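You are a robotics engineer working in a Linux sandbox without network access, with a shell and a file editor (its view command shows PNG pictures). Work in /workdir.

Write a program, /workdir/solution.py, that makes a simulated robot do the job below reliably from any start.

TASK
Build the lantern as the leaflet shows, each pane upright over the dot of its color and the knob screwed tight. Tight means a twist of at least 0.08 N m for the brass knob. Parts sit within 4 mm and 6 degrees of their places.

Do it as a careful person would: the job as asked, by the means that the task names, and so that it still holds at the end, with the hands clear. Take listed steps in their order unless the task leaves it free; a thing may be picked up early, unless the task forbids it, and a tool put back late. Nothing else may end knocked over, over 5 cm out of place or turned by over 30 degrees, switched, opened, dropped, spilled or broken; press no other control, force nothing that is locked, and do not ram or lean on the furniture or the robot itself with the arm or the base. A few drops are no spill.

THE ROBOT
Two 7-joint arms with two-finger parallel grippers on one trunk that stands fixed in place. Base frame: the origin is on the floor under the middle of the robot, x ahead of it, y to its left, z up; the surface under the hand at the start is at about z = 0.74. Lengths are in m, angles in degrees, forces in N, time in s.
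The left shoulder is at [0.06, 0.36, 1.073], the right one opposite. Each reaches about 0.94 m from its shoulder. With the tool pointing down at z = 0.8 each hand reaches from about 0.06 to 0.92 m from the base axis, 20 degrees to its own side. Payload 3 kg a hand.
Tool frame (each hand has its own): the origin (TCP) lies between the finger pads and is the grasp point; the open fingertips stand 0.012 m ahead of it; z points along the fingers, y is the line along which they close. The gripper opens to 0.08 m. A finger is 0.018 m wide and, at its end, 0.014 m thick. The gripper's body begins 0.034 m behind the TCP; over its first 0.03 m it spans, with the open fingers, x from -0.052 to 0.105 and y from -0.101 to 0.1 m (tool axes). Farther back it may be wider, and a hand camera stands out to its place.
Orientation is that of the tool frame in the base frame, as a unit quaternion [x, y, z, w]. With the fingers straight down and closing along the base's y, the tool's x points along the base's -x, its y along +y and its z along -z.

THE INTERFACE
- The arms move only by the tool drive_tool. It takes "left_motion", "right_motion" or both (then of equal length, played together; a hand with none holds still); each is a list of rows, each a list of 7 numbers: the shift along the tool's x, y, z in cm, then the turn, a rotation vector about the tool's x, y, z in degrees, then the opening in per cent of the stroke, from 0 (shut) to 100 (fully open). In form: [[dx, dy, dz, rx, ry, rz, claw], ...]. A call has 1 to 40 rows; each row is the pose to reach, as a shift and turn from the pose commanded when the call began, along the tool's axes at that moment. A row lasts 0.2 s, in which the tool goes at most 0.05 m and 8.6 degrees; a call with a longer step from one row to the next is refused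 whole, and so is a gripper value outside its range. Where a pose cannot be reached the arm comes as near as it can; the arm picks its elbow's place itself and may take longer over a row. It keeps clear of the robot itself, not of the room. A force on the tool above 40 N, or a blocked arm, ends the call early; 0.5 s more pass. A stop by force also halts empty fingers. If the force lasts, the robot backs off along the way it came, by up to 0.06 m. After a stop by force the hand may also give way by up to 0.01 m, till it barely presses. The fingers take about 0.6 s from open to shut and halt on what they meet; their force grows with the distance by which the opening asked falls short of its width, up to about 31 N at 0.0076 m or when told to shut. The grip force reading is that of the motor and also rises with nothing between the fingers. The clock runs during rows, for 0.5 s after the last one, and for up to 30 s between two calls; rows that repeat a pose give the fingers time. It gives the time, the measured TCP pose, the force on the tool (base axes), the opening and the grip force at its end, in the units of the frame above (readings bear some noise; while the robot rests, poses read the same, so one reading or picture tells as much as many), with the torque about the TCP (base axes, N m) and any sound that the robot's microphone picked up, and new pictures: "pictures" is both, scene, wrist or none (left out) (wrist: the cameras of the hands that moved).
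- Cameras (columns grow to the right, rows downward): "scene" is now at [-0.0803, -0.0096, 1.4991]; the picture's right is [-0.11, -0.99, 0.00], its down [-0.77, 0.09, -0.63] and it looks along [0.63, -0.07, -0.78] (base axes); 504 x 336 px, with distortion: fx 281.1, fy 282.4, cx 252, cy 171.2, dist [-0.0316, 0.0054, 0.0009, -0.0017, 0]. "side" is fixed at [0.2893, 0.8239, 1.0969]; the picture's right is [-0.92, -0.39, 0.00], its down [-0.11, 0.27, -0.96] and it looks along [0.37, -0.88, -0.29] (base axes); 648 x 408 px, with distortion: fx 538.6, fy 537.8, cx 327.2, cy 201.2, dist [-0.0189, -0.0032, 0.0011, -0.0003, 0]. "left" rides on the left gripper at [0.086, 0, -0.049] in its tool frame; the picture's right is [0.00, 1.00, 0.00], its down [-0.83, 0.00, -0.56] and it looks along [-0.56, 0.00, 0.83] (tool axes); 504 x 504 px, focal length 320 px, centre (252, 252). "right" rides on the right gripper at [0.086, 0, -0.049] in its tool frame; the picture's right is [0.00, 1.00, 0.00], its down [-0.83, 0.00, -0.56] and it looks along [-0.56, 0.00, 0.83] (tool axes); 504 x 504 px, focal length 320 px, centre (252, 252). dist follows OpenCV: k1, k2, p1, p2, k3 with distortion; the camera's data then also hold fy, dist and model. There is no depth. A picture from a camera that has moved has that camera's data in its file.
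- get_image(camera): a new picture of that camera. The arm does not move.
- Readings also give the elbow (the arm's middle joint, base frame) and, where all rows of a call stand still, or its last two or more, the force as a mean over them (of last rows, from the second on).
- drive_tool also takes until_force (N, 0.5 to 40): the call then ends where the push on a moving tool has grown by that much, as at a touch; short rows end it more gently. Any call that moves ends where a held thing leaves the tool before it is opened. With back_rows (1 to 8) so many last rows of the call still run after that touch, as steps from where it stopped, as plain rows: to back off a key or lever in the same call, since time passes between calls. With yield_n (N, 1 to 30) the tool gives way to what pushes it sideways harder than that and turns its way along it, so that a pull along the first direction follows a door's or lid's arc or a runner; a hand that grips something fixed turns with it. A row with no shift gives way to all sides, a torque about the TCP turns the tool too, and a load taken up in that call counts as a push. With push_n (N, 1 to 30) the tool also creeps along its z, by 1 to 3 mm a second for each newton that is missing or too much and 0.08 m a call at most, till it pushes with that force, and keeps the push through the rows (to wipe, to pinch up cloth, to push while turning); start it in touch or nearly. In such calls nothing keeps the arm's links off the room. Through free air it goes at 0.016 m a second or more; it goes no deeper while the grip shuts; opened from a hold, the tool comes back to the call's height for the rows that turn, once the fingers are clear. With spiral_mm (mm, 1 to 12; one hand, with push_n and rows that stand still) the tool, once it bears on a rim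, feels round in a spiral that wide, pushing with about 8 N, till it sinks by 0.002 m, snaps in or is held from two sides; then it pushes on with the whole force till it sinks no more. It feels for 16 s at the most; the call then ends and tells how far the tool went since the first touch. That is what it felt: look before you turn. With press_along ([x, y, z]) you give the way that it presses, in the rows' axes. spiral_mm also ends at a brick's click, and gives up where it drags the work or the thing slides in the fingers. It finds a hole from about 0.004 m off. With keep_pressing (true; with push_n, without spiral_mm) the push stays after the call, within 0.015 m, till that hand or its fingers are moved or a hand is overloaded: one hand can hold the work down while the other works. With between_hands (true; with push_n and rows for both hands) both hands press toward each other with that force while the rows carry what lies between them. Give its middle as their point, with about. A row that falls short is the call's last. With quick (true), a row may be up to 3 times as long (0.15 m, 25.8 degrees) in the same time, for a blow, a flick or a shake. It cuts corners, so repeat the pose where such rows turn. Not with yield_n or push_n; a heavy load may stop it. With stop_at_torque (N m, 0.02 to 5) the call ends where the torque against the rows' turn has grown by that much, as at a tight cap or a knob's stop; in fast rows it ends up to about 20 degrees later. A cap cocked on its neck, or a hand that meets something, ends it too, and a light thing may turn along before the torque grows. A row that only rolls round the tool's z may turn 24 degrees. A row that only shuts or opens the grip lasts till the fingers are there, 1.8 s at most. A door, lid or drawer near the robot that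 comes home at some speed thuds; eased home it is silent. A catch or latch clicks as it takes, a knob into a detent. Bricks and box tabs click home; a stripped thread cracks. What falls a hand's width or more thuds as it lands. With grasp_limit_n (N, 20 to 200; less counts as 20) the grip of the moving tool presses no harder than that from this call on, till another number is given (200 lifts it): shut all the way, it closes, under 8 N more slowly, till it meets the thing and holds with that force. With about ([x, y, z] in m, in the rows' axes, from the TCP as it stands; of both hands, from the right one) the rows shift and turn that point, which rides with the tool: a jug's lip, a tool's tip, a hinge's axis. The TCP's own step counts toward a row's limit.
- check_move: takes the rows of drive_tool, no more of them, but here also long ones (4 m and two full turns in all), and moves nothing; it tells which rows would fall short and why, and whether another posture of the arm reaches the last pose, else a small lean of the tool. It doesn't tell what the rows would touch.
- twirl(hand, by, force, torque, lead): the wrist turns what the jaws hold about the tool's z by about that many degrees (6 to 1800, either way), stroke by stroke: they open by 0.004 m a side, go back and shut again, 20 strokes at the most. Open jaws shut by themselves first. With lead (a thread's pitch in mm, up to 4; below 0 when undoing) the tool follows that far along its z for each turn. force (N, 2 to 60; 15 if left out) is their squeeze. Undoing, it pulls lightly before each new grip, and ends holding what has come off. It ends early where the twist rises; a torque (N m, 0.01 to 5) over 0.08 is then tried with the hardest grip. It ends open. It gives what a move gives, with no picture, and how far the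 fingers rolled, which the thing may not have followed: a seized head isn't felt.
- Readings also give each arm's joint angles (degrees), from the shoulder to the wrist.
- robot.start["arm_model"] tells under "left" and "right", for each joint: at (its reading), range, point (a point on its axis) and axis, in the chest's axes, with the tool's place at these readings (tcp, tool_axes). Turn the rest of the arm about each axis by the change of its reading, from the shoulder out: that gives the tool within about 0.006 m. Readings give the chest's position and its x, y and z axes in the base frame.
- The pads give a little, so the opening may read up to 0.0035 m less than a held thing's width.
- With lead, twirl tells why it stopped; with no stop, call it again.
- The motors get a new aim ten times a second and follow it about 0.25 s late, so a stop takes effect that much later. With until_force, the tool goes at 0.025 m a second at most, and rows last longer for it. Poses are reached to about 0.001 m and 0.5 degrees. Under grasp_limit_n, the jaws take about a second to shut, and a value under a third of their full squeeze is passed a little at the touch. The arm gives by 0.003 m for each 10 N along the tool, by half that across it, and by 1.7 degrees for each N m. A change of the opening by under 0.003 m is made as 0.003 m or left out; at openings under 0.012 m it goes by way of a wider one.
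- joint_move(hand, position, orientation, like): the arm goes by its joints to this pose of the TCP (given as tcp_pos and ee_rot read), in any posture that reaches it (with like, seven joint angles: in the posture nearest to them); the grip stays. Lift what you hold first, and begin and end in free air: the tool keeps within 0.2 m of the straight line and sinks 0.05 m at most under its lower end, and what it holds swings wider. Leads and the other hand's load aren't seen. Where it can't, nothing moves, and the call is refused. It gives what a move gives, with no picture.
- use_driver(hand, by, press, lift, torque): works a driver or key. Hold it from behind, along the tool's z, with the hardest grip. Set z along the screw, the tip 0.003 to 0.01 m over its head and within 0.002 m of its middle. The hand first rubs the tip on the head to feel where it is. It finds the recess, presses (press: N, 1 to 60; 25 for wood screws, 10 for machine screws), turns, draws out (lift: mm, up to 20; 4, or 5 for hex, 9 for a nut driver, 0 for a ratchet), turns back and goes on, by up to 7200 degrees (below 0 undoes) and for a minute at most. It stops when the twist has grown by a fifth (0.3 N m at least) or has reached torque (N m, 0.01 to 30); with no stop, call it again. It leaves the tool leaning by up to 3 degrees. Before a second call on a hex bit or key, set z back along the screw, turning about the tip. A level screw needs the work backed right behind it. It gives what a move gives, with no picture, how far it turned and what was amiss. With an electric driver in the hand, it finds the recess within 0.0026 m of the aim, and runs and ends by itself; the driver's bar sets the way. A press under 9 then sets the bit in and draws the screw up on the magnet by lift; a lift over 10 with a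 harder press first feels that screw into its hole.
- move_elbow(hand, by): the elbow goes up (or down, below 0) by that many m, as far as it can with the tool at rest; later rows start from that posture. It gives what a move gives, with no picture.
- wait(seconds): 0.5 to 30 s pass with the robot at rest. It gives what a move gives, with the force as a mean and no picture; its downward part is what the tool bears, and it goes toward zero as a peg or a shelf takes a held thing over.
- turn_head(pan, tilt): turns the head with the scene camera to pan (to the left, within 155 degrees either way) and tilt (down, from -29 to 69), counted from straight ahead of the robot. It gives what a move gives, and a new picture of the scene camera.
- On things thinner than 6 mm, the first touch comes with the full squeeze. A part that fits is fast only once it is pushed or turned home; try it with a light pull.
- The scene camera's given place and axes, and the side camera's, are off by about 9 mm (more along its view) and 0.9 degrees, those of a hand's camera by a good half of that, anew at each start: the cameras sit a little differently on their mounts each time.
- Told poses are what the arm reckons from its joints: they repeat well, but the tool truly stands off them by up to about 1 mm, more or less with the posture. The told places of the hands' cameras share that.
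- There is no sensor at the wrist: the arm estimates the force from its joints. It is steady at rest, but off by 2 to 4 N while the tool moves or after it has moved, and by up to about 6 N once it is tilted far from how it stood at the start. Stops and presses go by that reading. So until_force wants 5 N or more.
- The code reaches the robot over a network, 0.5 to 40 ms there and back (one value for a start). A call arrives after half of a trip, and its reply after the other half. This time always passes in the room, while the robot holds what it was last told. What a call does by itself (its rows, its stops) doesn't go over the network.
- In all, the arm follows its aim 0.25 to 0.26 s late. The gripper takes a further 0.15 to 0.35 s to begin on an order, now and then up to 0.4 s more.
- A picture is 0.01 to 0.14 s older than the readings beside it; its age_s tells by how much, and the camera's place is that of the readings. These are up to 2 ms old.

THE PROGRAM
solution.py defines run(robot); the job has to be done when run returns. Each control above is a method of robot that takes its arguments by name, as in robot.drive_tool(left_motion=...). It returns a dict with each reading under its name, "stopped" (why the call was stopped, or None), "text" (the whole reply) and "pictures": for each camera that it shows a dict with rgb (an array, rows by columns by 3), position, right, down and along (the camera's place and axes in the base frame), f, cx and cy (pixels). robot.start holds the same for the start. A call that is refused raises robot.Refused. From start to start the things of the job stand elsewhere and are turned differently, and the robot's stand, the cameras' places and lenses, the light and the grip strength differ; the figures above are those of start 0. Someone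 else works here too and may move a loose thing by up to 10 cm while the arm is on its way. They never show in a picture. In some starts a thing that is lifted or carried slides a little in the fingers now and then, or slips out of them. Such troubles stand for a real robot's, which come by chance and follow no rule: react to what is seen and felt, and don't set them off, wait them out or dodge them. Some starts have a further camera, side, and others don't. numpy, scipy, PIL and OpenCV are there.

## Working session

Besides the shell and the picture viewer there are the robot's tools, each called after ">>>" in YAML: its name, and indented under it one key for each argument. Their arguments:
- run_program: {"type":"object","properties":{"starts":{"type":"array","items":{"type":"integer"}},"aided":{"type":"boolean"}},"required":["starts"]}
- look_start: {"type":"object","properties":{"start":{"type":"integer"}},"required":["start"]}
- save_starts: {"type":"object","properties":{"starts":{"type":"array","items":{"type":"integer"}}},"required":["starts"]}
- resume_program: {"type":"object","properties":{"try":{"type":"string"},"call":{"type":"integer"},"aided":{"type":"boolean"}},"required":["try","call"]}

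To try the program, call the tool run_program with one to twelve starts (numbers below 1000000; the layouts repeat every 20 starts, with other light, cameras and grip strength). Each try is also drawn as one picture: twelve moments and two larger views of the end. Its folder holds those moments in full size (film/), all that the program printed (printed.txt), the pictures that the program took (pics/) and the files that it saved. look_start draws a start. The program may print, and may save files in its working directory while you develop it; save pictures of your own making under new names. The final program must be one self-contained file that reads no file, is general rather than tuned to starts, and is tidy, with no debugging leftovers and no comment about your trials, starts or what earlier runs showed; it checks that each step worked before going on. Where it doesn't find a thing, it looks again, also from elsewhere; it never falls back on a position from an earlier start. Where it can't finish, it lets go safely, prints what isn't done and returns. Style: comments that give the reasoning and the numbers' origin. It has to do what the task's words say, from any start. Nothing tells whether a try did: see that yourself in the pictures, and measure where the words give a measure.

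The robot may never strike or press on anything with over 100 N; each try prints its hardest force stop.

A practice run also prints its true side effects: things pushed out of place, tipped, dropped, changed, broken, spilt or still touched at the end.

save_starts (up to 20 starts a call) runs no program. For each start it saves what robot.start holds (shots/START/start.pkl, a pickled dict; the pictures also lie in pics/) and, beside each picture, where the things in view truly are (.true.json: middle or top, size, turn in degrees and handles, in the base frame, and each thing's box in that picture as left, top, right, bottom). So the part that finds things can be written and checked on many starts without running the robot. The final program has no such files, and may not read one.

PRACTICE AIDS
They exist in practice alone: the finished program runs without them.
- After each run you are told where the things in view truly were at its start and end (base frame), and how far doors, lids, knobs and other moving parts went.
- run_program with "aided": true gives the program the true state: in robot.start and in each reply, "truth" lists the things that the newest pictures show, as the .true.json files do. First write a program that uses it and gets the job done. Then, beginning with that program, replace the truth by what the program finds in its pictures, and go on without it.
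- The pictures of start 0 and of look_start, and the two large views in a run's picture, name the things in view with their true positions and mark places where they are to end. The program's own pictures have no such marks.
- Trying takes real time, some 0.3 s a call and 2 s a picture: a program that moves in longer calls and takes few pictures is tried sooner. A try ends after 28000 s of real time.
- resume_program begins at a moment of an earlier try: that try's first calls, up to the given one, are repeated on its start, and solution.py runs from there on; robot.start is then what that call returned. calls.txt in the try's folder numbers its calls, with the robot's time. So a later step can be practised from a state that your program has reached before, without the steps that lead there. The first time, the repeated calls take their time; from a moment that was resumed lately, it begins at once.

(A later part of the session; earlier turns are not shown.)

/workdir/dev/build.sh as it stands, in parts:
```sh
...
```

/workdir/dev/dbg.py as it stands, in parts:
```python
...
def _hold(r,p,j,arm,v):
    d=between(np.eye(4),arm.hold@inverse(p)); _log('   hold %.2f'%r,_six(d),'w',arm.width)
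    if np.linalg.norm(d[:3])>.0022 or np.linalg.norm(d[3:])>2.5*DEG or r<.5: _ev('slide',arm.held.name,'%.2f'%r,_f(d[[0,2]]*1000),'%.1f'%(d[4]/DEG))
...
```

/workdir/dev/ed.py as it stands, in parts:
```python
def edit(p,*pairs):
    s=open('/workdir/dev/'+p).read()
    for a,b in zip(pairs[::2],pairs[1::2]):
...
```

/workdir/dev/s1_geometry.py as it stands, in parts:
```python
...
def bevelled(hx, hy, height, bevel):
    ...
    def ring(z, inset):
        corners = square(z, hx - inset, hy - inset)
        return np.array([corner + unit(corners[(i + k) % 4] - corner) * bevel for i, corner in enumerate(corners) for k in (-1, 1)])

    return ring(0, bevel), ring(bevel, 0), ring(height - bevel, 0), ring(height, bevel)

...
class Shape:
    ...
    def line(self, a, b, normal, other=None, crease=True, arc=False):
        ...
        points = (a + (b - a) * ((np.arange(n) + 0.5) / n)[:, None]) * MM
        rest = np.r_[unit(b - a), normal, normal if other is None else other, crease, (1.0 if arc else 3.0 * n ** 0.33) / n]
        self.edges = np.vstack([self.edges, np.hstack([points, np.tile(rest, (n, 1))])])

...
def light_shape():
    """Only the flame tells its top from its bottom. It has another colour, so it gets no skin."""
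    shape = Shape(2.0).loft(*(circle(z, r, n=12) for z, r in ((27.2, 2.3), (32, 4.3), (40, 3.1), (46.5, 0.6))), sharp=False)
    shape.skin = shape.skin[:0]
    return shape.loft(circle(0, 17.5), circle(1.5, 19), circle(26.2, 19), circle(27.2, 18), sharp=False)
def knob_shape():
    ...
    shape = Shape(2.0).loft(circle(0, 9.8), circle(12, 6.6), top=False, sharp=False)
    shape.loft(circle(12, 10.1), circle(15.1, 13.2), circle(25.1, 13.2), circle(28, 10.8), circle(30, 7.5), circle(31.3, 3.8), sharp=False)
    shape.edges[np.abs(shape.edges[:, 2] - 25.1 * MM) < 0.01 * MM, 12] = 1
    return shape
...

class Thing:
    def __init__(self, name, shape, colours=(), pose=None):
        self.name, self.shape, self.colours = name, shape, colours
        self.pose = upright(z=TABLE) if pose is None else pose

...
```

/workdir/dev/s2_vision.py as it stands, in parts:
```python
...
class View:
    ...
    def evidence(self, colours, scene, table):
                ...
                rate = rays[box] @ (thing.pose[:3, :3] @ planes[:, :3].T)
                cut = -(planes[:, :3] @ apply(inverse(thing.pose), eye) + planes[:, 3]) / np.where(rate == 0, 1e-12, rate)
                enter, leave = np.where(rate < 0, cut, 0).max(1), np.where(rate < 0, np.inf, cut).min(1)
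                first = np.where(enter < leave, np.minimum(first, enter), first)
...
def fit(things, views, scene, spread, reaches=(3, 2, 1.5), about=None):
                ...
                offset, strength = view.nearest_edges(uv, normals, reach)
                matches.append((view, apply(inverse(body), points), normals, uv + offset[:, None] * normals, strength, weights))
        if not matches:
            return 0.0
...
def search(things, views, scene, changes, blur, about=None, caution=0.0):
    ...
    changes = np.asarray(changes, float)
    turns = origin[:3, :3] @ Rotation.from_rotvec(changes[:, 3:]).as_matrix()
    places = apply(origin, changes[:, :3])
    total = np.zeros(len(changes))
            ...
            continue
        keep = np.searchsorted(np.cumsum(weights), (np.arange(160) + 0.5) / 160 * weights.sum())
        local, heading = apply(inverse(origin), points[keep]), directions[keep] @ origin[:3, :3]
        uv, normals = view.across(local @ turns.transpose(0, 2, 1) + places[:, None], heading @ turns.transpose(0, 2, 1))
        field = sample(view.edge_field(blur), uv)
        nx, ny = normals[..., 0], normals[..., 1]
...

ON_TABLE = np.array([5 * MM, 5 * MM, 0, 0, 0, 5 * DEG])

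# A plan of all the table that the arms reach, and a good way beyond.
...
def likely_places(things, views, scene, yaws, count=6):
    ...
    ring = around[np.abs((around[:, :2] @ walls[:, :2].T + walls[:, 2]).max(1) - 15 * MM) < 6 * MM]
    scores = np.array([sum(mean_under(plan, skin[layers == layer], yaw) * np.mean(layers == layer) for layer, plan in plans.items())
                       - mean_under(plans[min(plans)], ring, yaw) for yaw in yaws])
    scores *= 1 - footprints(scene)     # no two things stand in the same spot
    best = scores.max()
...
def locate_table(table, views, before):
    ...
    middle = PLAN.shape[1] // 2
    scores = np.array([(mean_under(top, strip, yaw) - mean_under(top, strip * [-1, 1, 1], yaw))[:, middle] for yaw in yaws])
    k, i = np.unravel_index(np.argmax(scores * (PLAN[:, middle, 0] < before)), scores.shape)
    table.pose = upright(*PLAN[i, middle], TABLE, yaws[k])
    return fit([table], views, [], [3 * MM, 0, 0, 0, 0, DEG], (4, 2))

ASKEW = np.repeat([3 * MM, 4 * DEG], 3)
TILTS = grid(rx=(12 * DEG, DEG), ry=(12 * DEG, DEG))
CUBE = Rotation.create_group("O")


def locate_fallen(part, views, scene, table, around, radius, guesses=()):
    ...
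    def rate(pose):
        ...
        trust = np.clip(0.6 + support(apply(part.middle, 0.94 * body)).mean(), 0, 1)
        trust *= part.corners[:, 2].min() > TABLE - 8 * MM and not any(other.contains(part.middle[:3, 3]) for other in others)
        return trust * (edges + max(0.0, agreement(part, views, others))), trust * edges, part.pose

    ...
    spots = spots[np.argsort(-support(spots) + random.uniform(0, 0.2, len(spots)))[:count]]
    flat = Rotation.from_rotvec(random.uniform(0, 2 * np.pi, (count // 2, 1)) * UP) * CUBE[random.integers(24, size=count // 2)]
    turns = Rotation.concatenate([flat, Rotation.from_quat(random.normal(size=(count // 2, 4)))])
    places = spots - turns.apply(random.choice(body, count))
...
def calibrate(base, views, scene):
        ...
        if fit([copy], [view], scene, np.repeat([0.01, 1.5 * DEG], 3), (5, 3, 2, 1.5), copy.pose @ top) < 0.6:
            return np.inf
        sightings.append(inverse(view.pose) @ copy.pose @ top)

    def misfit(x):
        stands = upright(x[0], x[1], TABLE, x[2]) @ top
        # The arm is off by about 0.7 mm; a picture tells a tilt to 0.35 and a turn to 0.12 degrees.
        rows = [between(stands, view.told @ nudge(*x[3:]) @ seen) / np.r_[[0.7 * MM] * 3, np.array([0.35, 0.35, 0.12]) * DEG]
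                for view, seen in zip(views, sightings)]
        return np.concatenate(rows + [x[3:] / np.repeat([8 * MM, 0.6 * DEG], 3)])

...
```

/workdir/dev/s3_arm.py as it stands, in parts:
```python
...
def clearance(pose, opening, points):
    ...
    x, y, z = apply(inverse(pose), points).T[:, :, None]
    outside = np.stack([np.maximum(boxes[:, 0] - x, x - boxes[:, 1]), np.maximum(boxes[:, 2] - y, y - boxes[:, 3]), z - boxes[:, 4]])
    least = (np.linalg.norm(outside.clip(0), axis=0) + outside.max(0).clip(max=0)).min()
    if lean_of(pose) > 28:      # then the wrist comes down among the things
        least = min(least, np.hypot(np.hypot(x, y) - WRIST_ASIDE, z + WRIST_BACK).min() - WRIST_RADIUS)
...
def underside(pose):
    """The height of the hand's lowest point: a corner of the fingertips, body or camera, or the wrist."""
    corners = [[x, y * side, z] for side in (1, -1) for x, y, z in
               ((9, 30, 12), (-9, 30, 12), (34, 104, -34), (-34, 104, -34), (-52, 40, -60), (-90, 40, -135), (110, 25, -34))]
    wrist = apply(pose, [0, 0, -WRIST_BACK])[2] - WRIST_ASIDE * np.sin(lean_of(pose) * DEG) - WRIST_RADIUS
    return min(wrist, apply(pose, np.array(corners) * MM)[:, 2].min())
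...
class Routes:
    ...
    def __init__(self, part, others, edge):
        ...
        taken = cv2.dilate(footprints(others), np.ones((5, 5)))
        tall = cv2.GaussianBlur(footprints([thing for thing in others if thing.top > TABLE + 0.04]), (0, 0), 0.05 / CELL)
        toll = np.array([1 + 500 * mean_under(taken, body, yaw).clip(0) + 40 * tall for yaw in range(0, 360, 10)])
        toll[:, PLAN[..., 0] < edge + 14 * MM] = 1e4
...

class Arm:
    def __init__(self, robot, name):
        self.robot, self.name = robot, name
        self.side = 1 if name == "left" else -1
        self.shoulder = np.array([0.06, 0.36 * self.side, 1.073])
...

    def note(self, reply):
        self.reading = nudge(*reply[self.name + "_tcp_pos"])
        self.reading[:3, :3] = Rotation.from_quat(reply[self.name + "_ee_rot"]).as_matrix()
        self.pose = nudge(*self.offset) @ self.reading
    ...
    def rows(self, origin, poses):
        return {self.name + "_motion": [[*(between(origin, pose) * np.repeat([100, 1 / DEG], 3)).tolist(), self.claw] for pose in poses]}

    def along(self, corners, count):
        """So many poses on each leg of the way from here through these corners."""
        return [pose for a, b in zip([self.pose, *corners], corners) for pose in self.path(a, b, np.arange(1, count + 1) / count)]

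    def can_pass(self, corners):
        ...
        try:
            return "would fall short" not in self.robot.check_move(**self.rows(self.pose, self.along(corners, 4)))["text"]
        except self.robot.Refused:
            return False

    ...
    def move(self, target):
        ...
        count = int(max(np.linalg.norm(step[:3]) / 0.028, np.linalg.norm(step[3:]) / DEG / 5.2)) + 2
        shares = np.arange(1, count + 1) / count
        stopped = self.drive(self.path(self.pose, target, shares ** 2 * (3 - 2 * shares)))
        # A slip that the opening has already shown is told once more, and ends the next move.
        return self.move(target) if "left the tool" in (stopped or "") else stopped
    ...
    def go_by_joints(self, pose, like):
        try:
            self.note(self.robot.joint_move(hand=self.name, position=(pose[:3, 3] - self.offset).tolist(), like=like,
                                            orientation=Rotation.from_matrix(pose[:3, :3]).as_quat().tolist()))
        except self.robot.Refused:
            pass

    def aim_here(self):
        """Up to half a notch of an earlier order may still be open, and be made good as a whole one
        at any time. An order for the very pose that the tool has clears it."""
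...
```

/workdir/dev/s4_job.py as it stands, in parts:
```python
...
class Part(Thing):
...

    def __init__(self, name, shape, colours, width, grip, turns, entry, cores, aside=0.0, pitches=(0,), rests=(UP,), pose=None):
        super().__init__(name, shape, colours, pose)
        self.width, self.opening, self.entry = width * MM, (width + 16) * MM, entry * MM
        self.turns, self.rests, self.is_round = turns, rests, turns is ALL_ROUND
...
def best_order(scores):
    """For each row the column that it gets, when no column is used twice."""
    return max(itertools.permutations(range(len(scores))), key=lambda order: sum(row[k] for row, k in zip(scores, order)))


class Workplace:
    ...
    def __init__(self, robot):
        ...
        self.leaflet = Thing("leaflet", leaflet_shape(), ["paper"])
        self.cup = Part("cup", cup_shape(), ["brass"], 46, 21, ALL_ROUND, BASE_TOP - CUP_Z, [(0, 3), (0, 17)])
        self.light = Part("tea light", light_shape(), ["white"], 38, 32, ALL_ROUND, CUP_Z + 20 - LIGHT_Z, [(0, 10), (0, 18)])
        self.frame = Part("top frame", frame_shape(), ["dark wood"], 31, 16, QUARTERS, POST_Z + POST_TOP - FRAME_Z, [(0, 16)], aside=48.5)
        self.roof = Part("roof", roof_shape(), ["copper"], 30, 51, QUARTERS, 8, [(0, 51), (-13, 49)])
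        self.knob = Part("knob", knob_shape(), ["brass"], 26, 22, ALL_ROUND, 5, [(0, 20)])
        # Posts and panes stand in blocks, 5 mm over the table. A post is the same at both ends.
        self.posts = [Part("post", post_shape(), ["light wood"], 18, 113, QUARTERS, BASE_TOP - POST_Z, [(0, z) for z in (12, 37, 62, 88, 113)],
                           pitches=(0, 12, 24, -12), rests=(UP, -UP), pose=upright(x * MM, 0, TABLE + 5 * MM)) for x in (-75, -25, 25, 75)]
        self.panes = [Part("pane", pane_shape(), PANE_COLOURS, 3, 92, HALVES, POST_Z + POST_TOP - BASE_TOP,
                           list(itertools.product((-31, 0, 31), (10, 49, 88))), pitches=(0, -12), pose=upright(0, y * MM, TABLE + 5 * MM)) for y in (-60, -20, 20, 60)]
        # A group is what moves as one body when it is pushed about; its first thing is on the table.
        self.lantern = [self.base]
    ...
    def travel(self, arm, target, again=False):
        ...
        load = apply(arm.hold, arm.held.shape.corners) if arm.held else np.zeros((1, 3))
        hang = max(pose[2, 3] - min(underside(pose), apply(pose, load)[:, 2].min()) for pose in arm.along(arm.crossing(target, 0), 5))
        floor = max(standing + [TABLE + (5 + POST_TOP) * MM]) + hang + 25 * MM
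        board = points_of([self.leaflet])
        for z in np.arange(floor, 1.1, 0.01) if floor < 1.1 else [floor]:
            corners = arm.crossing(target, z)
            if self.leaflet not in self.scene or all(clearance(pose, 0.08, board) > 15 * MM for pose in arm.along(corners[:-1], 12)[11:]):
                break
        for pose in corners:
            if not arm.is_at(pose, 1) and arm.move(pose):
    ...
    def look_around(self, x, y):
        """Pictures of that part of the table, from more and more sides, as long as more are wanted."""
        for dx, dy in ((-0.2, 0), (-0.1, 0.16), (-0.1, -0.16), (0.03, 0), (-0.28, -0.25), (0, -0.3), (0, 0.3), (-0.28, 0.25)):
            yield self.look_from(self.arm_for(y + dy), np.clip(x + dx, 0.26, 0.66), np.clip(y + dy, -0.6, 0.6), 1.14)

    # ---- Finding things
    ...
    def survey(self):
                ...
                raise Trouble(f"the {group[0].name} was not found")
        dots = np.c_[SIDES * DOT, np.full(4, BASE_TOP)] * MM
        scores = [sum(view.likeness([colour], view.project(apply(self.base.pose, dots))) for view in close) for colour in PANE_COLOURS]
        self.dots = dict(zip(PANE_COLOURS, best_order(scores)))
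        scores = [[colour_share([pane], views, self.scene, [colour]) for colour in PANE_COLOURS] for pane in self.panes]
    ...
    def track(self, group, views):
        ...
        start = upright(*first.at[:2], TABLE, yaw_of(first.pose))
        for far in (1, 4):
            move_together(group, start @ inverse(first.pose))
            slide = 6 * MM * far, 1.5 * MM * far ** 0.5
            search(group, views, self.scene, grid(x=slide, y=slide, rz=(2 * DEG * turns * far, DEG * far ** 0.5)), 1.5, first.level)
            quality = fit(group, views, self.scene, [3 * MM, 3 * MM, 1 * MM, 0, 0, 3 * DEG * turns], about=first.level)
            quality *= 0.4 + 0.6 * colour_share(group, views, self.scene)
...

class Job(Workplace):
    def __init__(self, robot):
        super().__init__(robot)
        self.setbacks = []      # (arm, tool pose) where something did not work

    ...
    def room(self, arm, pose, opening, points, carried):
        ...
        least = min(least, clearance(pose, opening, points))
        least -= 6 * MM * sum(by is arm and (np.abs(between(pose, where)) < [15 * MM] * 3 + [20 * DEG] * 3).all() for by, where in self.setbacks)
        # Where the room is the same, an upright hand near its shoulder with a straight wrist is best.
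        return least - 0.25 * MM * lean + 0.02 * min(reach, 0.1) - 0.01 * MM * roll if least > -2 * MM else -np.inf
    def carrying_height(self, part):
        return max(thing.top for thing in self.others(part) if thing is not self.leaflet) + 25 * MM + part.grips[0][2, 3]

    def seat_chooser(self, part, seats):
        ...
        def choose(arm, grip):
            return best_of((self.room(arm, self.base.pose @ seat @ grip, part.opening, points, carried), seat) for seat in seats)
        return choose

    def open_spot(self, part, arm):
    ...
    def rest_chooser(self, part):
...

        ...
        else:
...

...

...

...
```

```bash
cd /workdir/dev; cat > s0_head.py <<'EOF'
"""Builds the lantern in the leaflet's order: cup, tea light, four posts, four panes, top frame, roof, knob.

The parts fit with about half a millimetre of play, and the cameras' told places are off by several.
So all things are found by fitting edge models of them to the pictures of the hand cameras, which are
first calibrated on the lantern's base. A held part is lined up over its seat from pictures that show
both, felt down into it, and looked at again after the fingers have let go. A thing that was moved
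or that fell is searched for, and a fallen part is put right and taken up anew.
"""

EOF
cat > /tmp/e.py <<'EOF'
import sys; sys.path.insert(0,'/workdir/dev')
from ed import edit
edit('s1_geometry.py',
'''        return np.array([corner + unit(corners[(i + k) % 4] - corner) * bevel for i, corner in enumerate(corners) for k in (-1, 1)])
''','''        return np.array([corner + unit(corners[(i + k) % 4] - corner) * bevel
                         for i, corner in enumerate(corners) for k in (-1, 1)])
''',
'''        rest = np.r_[unit(b - a), normal, normal if other is None else other, crease, (1.0 if arc else 3.0 * n ** 0.33) / n]
''','''        weight = 1.0 if arc else 3.0 * n ** 0.33
        rest = np.r_[unit(b - a), normal, normal if other is None else other, crease, weight / n]
''',
'''    shape = Shape(2.0).loft(*(circle(z, r, n=12) for z, r in ((27.2, 2.3), (32, 4.3), (40, 3.1), (46.5, 0.6))), sharp=False)
''','''    flame = (27.2, 2.3), (32, 4.3), (40, 3.1), (46.5, 0.6)
    shape = Shape(2.0).loft(*(circle(z, r, n=12) for z, r in flame), sharp=False)
''',
'''    shape.loft(circle(12, 10.1), circle(15.1, 13.2), circle(25.1, 13.2), circle(28, 10.8), circle(30, 7.5), circle(31.3, 3.8), sharp=False)
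''','''    head = (12, 10.1), (15.1, 13.2), (25.1, 13.2), (28, 10.8), (30, 7.5), (31.3, 3.8)
    shape.loft(*(circle(z, r) for z, r in head), sharp=False)
''',
'''class Thing:
    def __init__''','''class Thing:
    """A shape with its colours, and the pose at which it is believed to be."""

    def __init__''')
edit('s2_vision.py',
'''                cut = -(planes[:, :3] @ apply(inverse(thing.pose), eye) + planes[:, 3]) / np.where(rate == 0, 1e-12, rate)
''','''                beyond = planes[:, :3] @ apply(inverse(thing.pose), eye) + planes[:, 3]
                cut = -beyond / np.where(rate == 0, 1e-12, rate)
''',
'''                matches.append((view, apply(inverse(body), points), normals, uv + offset[:, None] * normals, strength, weights))
''','''                target = uv + offset[:, None] * normals
                matches.append((view, apply(inverse(body), points), normals, target, strength, weights))
''',
'''        uv, normals = view.across(local @ turns.transpose(0, 2, 1) + places[:, None], heading @ turns.transpose(0, 2, 1))
''','''        uv, normals = view.across(local @ turns + places[:, None], heading @ turns)
''',
'''    turns = origin[:3, :3] @ Rotation.from_rotvec(changes[:, 3:]).as_matrix()
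''','''    turns = (origin[:3, :3] @ Rotation.from_rotvec(changes[:, 3:]).as_matrix()).transpose(0, 2, 1)
''',
'''        keep = np.searchsorted(np.cumsum(weights), (np.arange(160) + 0.5) / 160 * weights.sum())
''','''        # 160 points, drawn by weight, stand for all: that keeps thousands of changes affordable.
        keep = np.searchsorted(np.cumsum(weights), (np.arange(160) + 0.5) / 160 * weights.sum())
''',
'''    scores = np.array([sum(mean_under(plan, skin[layers == layer], yaw) * np.mean(layers == layer) for layer, plan in plans.items())
''','''    scores = np.array([sum(mean_under(plan, skin[layers == layer], yaw) * np.mean(layers == layer)
                           for layer, plan in plans.items())
''',
'''    scores = np.array([(mean_under(top, strip, yaw) - mean_under(top, strip * [-1, 1, 1], yaw))[:, middle] for yaw in yaws])
''','''    scores = np.array([(mean_under(top, strip, yaw) - mean_under(top, strip * [-1, 1, 1], yaw))[:, middle]
                       for yaw in yaws])
''',
'''        trust *= part.corners[:, 2].min() > TABLE - 8 * MM and not any(other.contains(part.middle[:3, 3]) for other in others)
''','''        if part.corners[:, 2].min() <= TABLE - 8 * MM or any(other.contains(part.middle[:3, 3]) for other in others):
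            trust = 0.0
''',
'''    flat = Rotation.from_rotvec(random.uniform(0, 2 * np.pi, (count // 2, 1)) * UP) * CUBE[random.integers(24, size=count // 2)]
''','''    headings = Rotation.from_rotvec(random.uniform(0, 2 * np.pi, (count // 2, 1)) * UP)
    flat = headings * CUBE[random.integers(24, size=count // 2)]
''',
'''        # The arm is off by about 0.7 mm; a picture tells a tilt to 0.35 and a turn to 0.12 degrees.
        rows = [between(stands, view.told @ nudge(*x[3:]) @ seen) / np.r_[[0.7 * MM] * 3, np.array([0.35, 0.35, 0.12]) * DEG]
                for view, seen in zip(views, sightings)]
''','''        rows = [between(stands, view.told @ nudge(*x[3:]) @ seen) / doubt for view, seen in zip(views, sightings)]
''',
'''            return np.inf
        sightings.append(inverse(view.pose) @ copy.pose @ top)

''','''            return np.inf
        sightings.append(inverse(view.pose) @ copy.pose @ top)

    # The arm is off by about 0.7 mm; a picture tells a tilt to 0.35 and a turn to 0.12 degrees.
    # The mount itself may be off by as much as the task says.
    doubt = np.r_[[0.7 * MM] * 3, np.array([0.35, 0.35, 0.12]) * DEG]

''',
'''ON_TABLE = np.array([5 * MM, 5 * MM, 0, 0, 0, 5 * DEG])
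''','''ON_TABLE = np.array([5 * MM, 5 * MM, 0, 0, 0, 5 * DEG])     # the spread of a thing that stands on the table
''',
'''ASKEW = np.repeat([3 * MM, 4 * DEG], 3)
TILTS = grid(rx=(12 * DEG, DEG), ry=(12 * DEG, DEG))
CUBE = Rotation.create_group("O")
''','''ASKEW = np.repeat([3 * MM, 4 * DEG], 3)                     # the spread of a thing that lies anyhow
TILTS = grid(rx=(12 * DEG, DEG), ry=(12 * DEG, DEG))
CUBE = Rotation.create_group("O")                           # the 24 ways to turn a box onto itself
''')
edit('s3_arm.py',
'''    outside = np.stack([np.maximum(boxes[:, 0] - x, x - boxes[:, 1]), np.maximum(boxes[:, 2] - y, y - boxes[:, 3]), z - boxes[:, 4]])
''','''    outside = np.stack([np.maximum(boxes[:, 0] - x, x - boxes[:, 1]),
                        np.maximum(boxes[:, 2] - y, y - boxes[:, 3]), z - boxes[:, 4]])
''',
'''    corners = [[x, y * side, z] for side in (1, -1) for x, y, z in
               ((9, 30, 12), (-9, 30, 12), (34, 104, -34), (-34, 104, -34), (-52, 40, -60), (-90, 40, -135), (110, 25, -34))]
''','''    half = (9, 30, 12), (-9, 30, 12), (34, 104, -34), (-34, 104, -34), (-52, 40, -60), (-90, 40, -135), (110, 25, -34)
    corners = [[x, y * side, z] for side in (1, -1) for x, y, z in half]
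''',
'''        tall = cv2.GaussianBlur(footprints([thing for thing in others if thing.top > TABLE + 0.04]), (0, 0), 0.05 / CELL)
''','''        tall = footprints([thing for thing in others if thing.top > TABLE + 0.04])
        tall = cv2.GaussianBlur(tall, (0, 0), 0.05 / CELL)
''',
'''        return {self.name + "_motion": [[*(between(origin, pose) * np.repeat([100, 1 / DEG], 3)).tolist(), self.claw] for pose in poses]}
''','''        units = np.repeat([100, 1 / DEG], 3)        # cm and degrees
        return {self.name + "_motion": [[*(between(origin, pose) * units).tolist(), self.claw] for pose in poses]}
''',
'''        return [pose for a, b in zip([self.pose, *corners], corners) for pose in self.path(a, b, np.arange(1, count + 1) / count)]
''','''        shares = np.arange(1, count + 1) / count
        return [pose for a, b in zip([self.pose, *corners], corners) for pose in self.path(a, b, shares)]
''',
'''        try:
            return "would fall short" not in self.robot.check_move(**self.rows(self.pose, self.along(corners, 4)))["text"]
''','''        rows = self.rows(self.pose, self.along(corners, 4))
        try:
            return "would fall short" not in self.robot.check_move(**rows)["text"]
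''',
'''        """Up to half a notch of an earlier order may still be open''','''        """Up to half a notch of the last order may still be open''',
'''class Arm:
    def __init__''','''class Arm:
    """One arm with its hand and camera. It keeps track of what it holds, and notices when that is gone."""

    def __init__''',
'''            self.note(self.robot.joint_move(hand=self.name, position=(pose[:3, 3] - self.offset).tolist(), like=like,
                                            orientation=Rotation.from_matrix(pose[:3, :3]).as_quat().tolist()))
        except self.robot.Refused:
            pass
''','''            self.note(self.robot.joint_move(hand=self.name, position=(pose[:3, 3] - self.offset).tolist(), like=like,
                                            orientation=Rotation.from_matrix(pose[:3, :3]).as_quat().tolist()))
        except self.robot.Refused:
            pass        # nothing has moved, and the caller goes by the arm's pose
''',
'''    def note(self, reply):
''','''    def note(self, reply):
        """Take in a reply's readings."""
''')
edit('s4_job.py',
'''    def __init__(self, name, shape, colours, width, grip, turns, entry, cores, aside=0.0, pitches=(0,), rests=(UP,), pose=None):
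''','''    def __init__(self, name, shape, colours, width, grip, turns, entry, cores,
                 aside=0.0, pitches=(0,), rests=(UP,), pose=None):
''',
'''    return max(itertools.permutations(range(len(scores))), key=lambda order: sum(row[k] for row, k in zip(scores, order)))
''','''    orders = itertools.permutations(range(len(scores)))
    return max(orders, key=lambda order: sum(row[k] for row, k in zip(scores, order)))
''',
'''        self.cup = Part("cup", cup_shape(), ["brass"], 46, 21, ALL_ROUND, BASE_TOP - CUP_Z, [(0, 3), (0, 17)])
        self.light = Part("tea light", light_shape(), ["white"], 38, 32, ALL_ROUND, CUP_Z + 20 - LIGHT_Z, [(0, 10), (0, 18)])
        self.frame = Part("top frame", frame_shape(), ["dark wood"], 31, 16, QUARTERS, POST_Z + POST_TOP - FRAME_Z, [(0, 16)], aside=48.5)
        self.roof = Part("roof", roof_shape(), ["copper"], 30, 51, QUARTERS, 8, [(0, 51), (-13, 49)])
        self.knob = Part("knob", knob_shape(), ["brass"], 26, 22, ALL_ROUND, 5, [(0, 20)])
        # Posts and panes stand in blocks, 5 mm over the table. A post is the same at both ends.
        self.posts = [Part("post", post_shape(), ["light wood"], 18, 113, QUARTERS, BASE_TOP - POST_Z, [(0, z) for z in (12, 37, 62, 88, 113)],
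                           pitches=(0, 12, 24, -12), rests=(UP, -UP), pose=upright(x * MM, 0, TABLE + 5 * MM)) for x in (-75, -25, 25, 75)]
        self.panes = [Part("pane", pane_shape(), PANE_COLOURS, 3, 92, HALVES, POST_Z + POST_TOP - BASE_TOP,
                           list(itertools.product((-31, 0, 31), (10, 49, 88))), pitches=(0, -12), pose=upright(0, y * MM, TABLE + 5 * MM)) for y in (-60, -20, 20, 60)]
''','''        # Each grip is so high that the fingertips, 12 mm under it, stay clear of what the part goes into.
        self.cup = Part("cup", cup_shape(), ["brass"], width=46, grip=21, turns=ALL_ROUND,
                        entry=BASE_TOP - CUP_Z, cores=[(0, 3), (0, 17)])
        self.light = Part("tea light", light_shape(), ["white"], width=38, grip=32, turns=ALL_ROUND,
                          entry=CUP_Z + 20 - LIGHT_Z, cores=[(0, 10), (0, 18)])
        self.frame = Part("top frame", frame_shape(), ["dark wood"], width=31, grip=16, turns=QUARTERS,
                          entry=POST_Z + POST_TOP - FRAME_Z, cores=[(0, 16)], aside=48.5)
        self.roof = Part("roof", roof_shape(), ["copper"], width=30, grip=51, turns=QUARTERS,
                         entry=8, cores=[(0, 51), (-13, 49)])
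        self.knob = Part("knob", knob_shape(), ["brass"], width=26, grip=22, turns=ALL_ROUND,
                         entry=5, cores=[(0, 20)])
        # Posts and panes stand in a row in their blocks, 5 mm over the table. A post is the same at both ends.
        self.posts = [Part("post", post_shape(), ["light wood"], width=18, grip=113, turns=QUARTERS,
                           entry=BASE_TOP - POST_Z, cores=[(0, z) for z in (12, 37, 62, 88, 113)],
                           pitches=(0, 12, 24, -12), rests=(UP, -UP), pose=upright(x * MM, 0, TABLE + 5 * MM))
                      for x in (-75, -25, 25, 75)]
        self.panes = [Part("pane", pane_shape(), PANE_COLOURS, width=3, grip=92, turns=HALVES,
                           entry=POST_Z + POST_TOP - BASE_TOP, cores=itertools.product((-31, 0, 31), (10, 49, 88)),
                           pitches=(0, -12), pose=upright(0, y * MM, TABLE + 5 * MM))
                      for y in (-60, -20, 20, 60)]
''',
'''        hang = max(pose[2, 3] - min(underside(pose), apply(pose, load)[:, 2].min()) for pose in arm.along(arm.crossing(target, 0), 5))
''','''        hang = max(pose[2, 3] - min(underside(pose), apply(pose, load)[:, 2].min())
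                   for pose in arm.along(arm.crossing(target, 0), 5))
''',
'''            if self.leaflet not in self.scene or all(clearance(pose, 0.08, board) > 15 * MM for pose in arm.along(corners[:-1], 12)[11:]):
                break
''','''            across = arm.along(corners[:-1], 12)[11:]
            if self.leaflet not in self.scene or all(clearance(pose, 0.08, board) > 15 * MM for pose in across):
                break
''',
'''        for dx, dy in ((-0.2, 0), (-0.1, 0.16), (-0.1, -0.16), (0.03, 0), (-0.28, -0.25), (0, -0.3), (0, 0.3), (-0.28, 0.25)):
''','''        for dx, dy in ((-0.2, 0), (-0.1, 0.16), (-0.1, -0.16), (0.03, 0),
                       (-0.28, -0.25), (0, -0.3), (0, 0.3), (-0.28, 0.25)):
''',
'''        dots = np.c_[SIDES * DOT, np.full(4, BASE_TOP)] * MM
        scores = [sum(view.likeness([colour], view.project(apply(self.base.pose, dots))) for view in close) for colour in PANE_COLOURS]
''','''        dots = apply(self.base.pose, np.c_[SIDES * DOT, np.full(4, BASE_TOP)] * MM)
        scores = [sum(view.likeness([colour], view.project(dots)) for view in close) for colour in PANE_COLOURS]
''',
'''        for far in (1, 4):
            move_together(group, start @ inverse(first.pose))
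            slide = 6 * MM * far, 1.5 * MM * far ** 0.5
            search(group, views, self.scene, grid(x=slide, y=slide, rz=(2 * DEG * turns * far, DEG * far ** 0.5)), 1.5, first.level)
''','''        for far in (1, 4):      # first near its old place; a match farther off has to be clearly better
            move_together(group, start @ inverse(first.pose))
            slide, turn = (6 * MM * far, 1.5 * MM * far ** 0.5), (2 * DEG * turns * far, DEG * far ** 0.5)
            search(group, views, self.scene, grid(x=slide, y=slide, rz=turn), 1.5, first.level)
''',
'''        least -= 6 * MM * sum(by is arm and (np.abs(between(pose, where)) < [15 * MM] * 3 + [20 * DEG] * 3).all() for by, where in self.setbacks)
''','''        # Each setback at much the same pose costs 6 mm, so three of them rule it out.
        alike = np.repeat([15 * MM, 20 * DEG], 3)
        least -= 6 * MM * sum(by is arm and (np.abs(between(pose, where)) < alike).all() for by, where in self.setbacks)
''',
'''        return max(thing.top for thing in self.others(part) if thing is not self.leaflet) + 25 * MM + part.grips[0][2, 3]
''','''        highest = max(thing.top for thing in self.others(part) if thing is not self.leaflet)
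        return highest + 25 * MM + part.grips[0][2, 3]
''',
'''            return best_of((self.room(arm, self.base.pose @ seat @ grip, part.opening, points, carried), seat) for seat in seats)
''','''            return best_of((self.room(arm, self.base.pose @ seat @ grip, part.opening, points, carried), seat)
                           for seat in seats)
''',
'''            return best_of((self.room(arm, place @ grip, part.opening, points, carried) - 0.6 * MM * short, place) for place in places)
''','''            return best_of((self.room(arm, place @ grip, part.opening, points, carried) - 0.6 * MM * short, place)
                           for place in places)
''',
'''            place = upright(*self.open_spot(part, arm), TABLE - part.corners[:, 2].min()) @ nudge(*-part.at * [1, 1, 0]) @ part.pose
''','''            # No better attitude is in reach: it goes down just as it is held.
            place = nudge(*self.open_spot(part, arm) - part.at[:2], TABLE - part.corners[:, 2].min()) @ part.pose
''',
'''        _, seat, grip = best_of((*choose(arm, grip), grip) for grip in pane.grips if (pane.pose @ grip)[:3, 1] @ arm.pose[:3, 1] > 0)
''','''        same_way_round = [grip for grip in pane.grips if (pane.pose @ grip)[:3, 1] @ arm.pose[:3, 1] > 0]
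        _, seat, grip = best_of((*choose(arm, grip), grip) for grip in same_way_round)
''',
'''            goals = sorted((upright(edge + 20 * MM, y, TABLE, turn) for y in np.arange(-0.44, 0.45, 0.04)), key=lambda goal: routes.cost[routes.cell(goal)])
            goal = next((goal for goal in goals if self.hook_plan(part, upright(*goal[:2, 3] + [0.049, 0], TABLE + 1.5 * MM), seats)), None)
            if goal is None:
                raise Trouble(f"the {part.name} lies flat, and there is no place at the table's edge to take it up")
''','''            # With its middle 20 mm from the edge, it overhangs by 29 mm and is still far from tipping.
            goals = [upright(edge + 20 * MM, y, TABLE, turn) for y in np.arange(-0.44, 0.45, 0.04)]
            for goal in sorted(goals, key=lambda goal: routes.cost[routes.cell(goal)]):
                if self.hook_plan(part, nudge(*goal[:3, 3]) @ nudge(PANE_TOP / 2 * MM, 0, 1.5 * MM), seats):
                    break
            else:
                raise Trouble(f"the {part.name} lies flat, and there is no place at the table's edge to take it up")
''',
'''                offers.append((min(room, 6 * MM) + 0.1 * room + 2 * MM * steps - 0.1 * np.linalg.norm(spot - middle), arm, start, opening, change))
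''','''                # Once there are 6 mm of room, a long stroke from near the middle counts for more.
                merit = min(room, 6 * MM) + 0.1 * room + 2 * MM * steps - 0.1 * np.linalg.norm(spot - middle)
                offers.append((merit, arm, start, opening, change))
''',
'''        room, arm, start, opening, change = best_of(offers)
        if room == -np.inf:
''','''        merit, arm, start, opening, change = best_of(offers)
        if merit == -np.inf:
''',
'''        search([part], [view], self.scene, grid(y=(2 * MM, 0.25 * MM), rx=(DEG, 0.5 * DEG), rz=(2 * DEG * turns, 0.5 * DEG)), 1.0, arm.pose)
''','''        centrings = grid(y=(2 * MM, 0.25 * MM), rx=(DEG, 0.5 * DEG), rz=(2 * DEG * turns, 0.5 * DEG))
        search([part], [view], self.scene, centrings, 1.0, arm.pose)
''',
'''        search([part], [view], self.scene, grid(x=(8 * MM, MM), z=(10 * MM, MM), ry=(12 * DEG, DEG)), 1.3, arm.pose, caution=0.15)
''','''        # A large slide is believed only where it fits the picture better than a small one.
        slides = grid(x=(8 * MM, MM), z=(10 * MM, MM), ry=(12 * DEG, DEG))
        search([part], [view], self.scene, slides, 1.3, arm.pose, caution=0.15)
''',
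'''        arm.hold = inverse(arm.pose) @ part.pose
        return max(quality, slid)
''','''        arm.hold = inverse(arm.pose) @ part.pose
''',
'''            fit([guide], [view], self.scene, [0.4 * MM, 0.4 * MM, 0, 0, 0, 0.5 * DEG * (guide is not self.cup)], (2, 1.5))
''','''            play = [0.4 * MM, 0.4 * MM, 0, 0, 0, 0.5 * DEG * (not guide.is_round)]
            fit([guide], [view], self.scene, play, (2, 1.5))
''',
'''        play = np.array([1.5, 0.2, 2.0, 1.5, 1.5, 0.35] if part in self.panes else [0.6, 0.6, 2.0, 0.6, 0.6, 1.0]) * np.repeat([MM, DEG], 3)
''','''        play = [1.5, 0.2, 2.0, 1.5, 1.5, 0.35] if part in self.panes else [0.6, 0.6, 2.0, 0.6, 0.6, 1.0]
        play = play * np.repeat([MM, DEG], 3)
''',
'''        for k, aside in enumerate(((0, 0), (0, 0), (0, 0), (1, 0), (-1, 0), (0, 1), (0, -1), (0, 0), (2, 0), (-2, 0), (1, 1), (-1, -1))):
            if part in self.panes and k in (2, 7):
''','''        asides = (0, 0), (0, 0), (0, 0), (1, 0), (-1, 0), (0, 1), (0, -1), (0, 0), (2, 0), (-2, 0), (1, 1), (-1, -1)
        for k, aside in enumerate(asides):
            if part in self.panes and k in (2, 7):      # it has probably slid or tilted unseen
''',
'''        seen = fit([part], [view], self.scene, [1 * MM, 1 * MM, 1 * MM, DEG, DEG, DEG], (4, 3, 2, 1.5)) > 0.3 and self.is_seated(part, seat)
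''','''        quality = fit([part], [view], self.scene, np.repeat([MM, DEG], 3), (4, 3, 2, 1.5))
        seen = quality > 0.3 and self.is_seated(part, seat)
''',
'''        offers = [best_of((self.plan(post, post.grips, self.seat_chooser(post, [seat]))[0], post, seat) for post in loose) for seat in free]
''','''        offers = [best_of((self.plan(post, post.grips, self.seat_chooser(post, [seat]))[0], post, seat)
                          for post in loose) for seat in free]
''',
'''    missing = [part.name for part in (job.cup, job.light, *job.posts, *job.panes, job.frame, job.roof, job.knob) if part not in job.lantern]
''','''    parts = job.cup, job.light, *job.posts, *job.panes, job.frame, job.roof, job.knob
    missing = [part.name for part in parts if part not in job.lantern]
''',
'''        except (Trouble, robot.Refused) as trouble:
            print(f"Stopped: {trouble}.")
''','''        except Exception as trouble:        # whatever it is, the hands are still to be emptied and cleared
            print(f"Stopped: {trouble}.")
''',
'''class Job(Workplace):
    def __init__''','''class Job(Workplace):
    """Takes each part, sets it in and checks it, and puts right whatever goes wrong on the way."""

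    def __init__''')
edit('dbg.py',
"d=between(np.eye(4),arm.hold@inverse(p)); _log('   hold %.2f'%r,","r=r or 1; d=between(np.eye(4),arm.hold@inverse(p)); _log('   hold %.2f'%r,")
EOF
python /tmp/e.py; awk 'length>120 {print FILENAME":"FNR":"$0}' s[0-9]_*.py; grep -n "check_hold" s*.py; cd ..; dev/build.sh final
```

```text
s4_job.py:488:        self.check_hold(arm, arm.look())
s4_job.py:604:    def check_hold(self, arm, view):
s4_job.py:645:            self.check_hold(arm, view)
1958 solution.py
```

```bash
cd /workdir; python - <<'EOF'
import ast,builtins
src=open('solution.py').read(); t=ast.parse(src)
# poor man's lint: unused functions / undefined globals
names={n.id for n in ast.walk(t) if isinstance(n,ast.Name)}|{n.attr for n in ast.walk(t) if isinstance(n,ast.Attribute)}
for n in ast.walk(t):
    if isinstance(n,(ast.FunctionDef,ast.ClassDef)) and n.name not in names and not n.name.startswith('__'): print('unused',n.name)
loads={n.id for n in ast.walk(t) if isinstance(n,ast.Name) and isinstance(n.ctx,ast.Load)}
for n in ast.walk(t):
    if isinstance(n,ast.Name) and isinstance(n.ctx,ast.Store) and n.id not in loads and n.id!='_': print('never read',n.id,n.lineno)
for f in ast.walk(t):
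    if isinstance(f,ast.FunctionDef):
        L={n.id for n in ast.walk(f) if isinstance(n,ast.Name) and isinstance(n.ctx,ast.Load)}
        for n in ast.walk(f):
            if isinstance(n,ast.Name) and isinstance(n.ctx,ast.Store) and n.id not in L and n.id!='_': print('local unused',f.name,n.id)
        for a in f.args.args:
            if a.arg not in L and a.arg!='self': print('arg unused',f.name,a.arg)
g={}; exec(src,g)
import pickle
class R: start=pickle.load(open('shots/0/start.pkl','rb'))
j=g['Job'](R()); print(len(j.panes[0].cores),len(j.panes[3].cores),len(j.posts[0].grips))
EOF
```

```text
unused run
9 9 16
```

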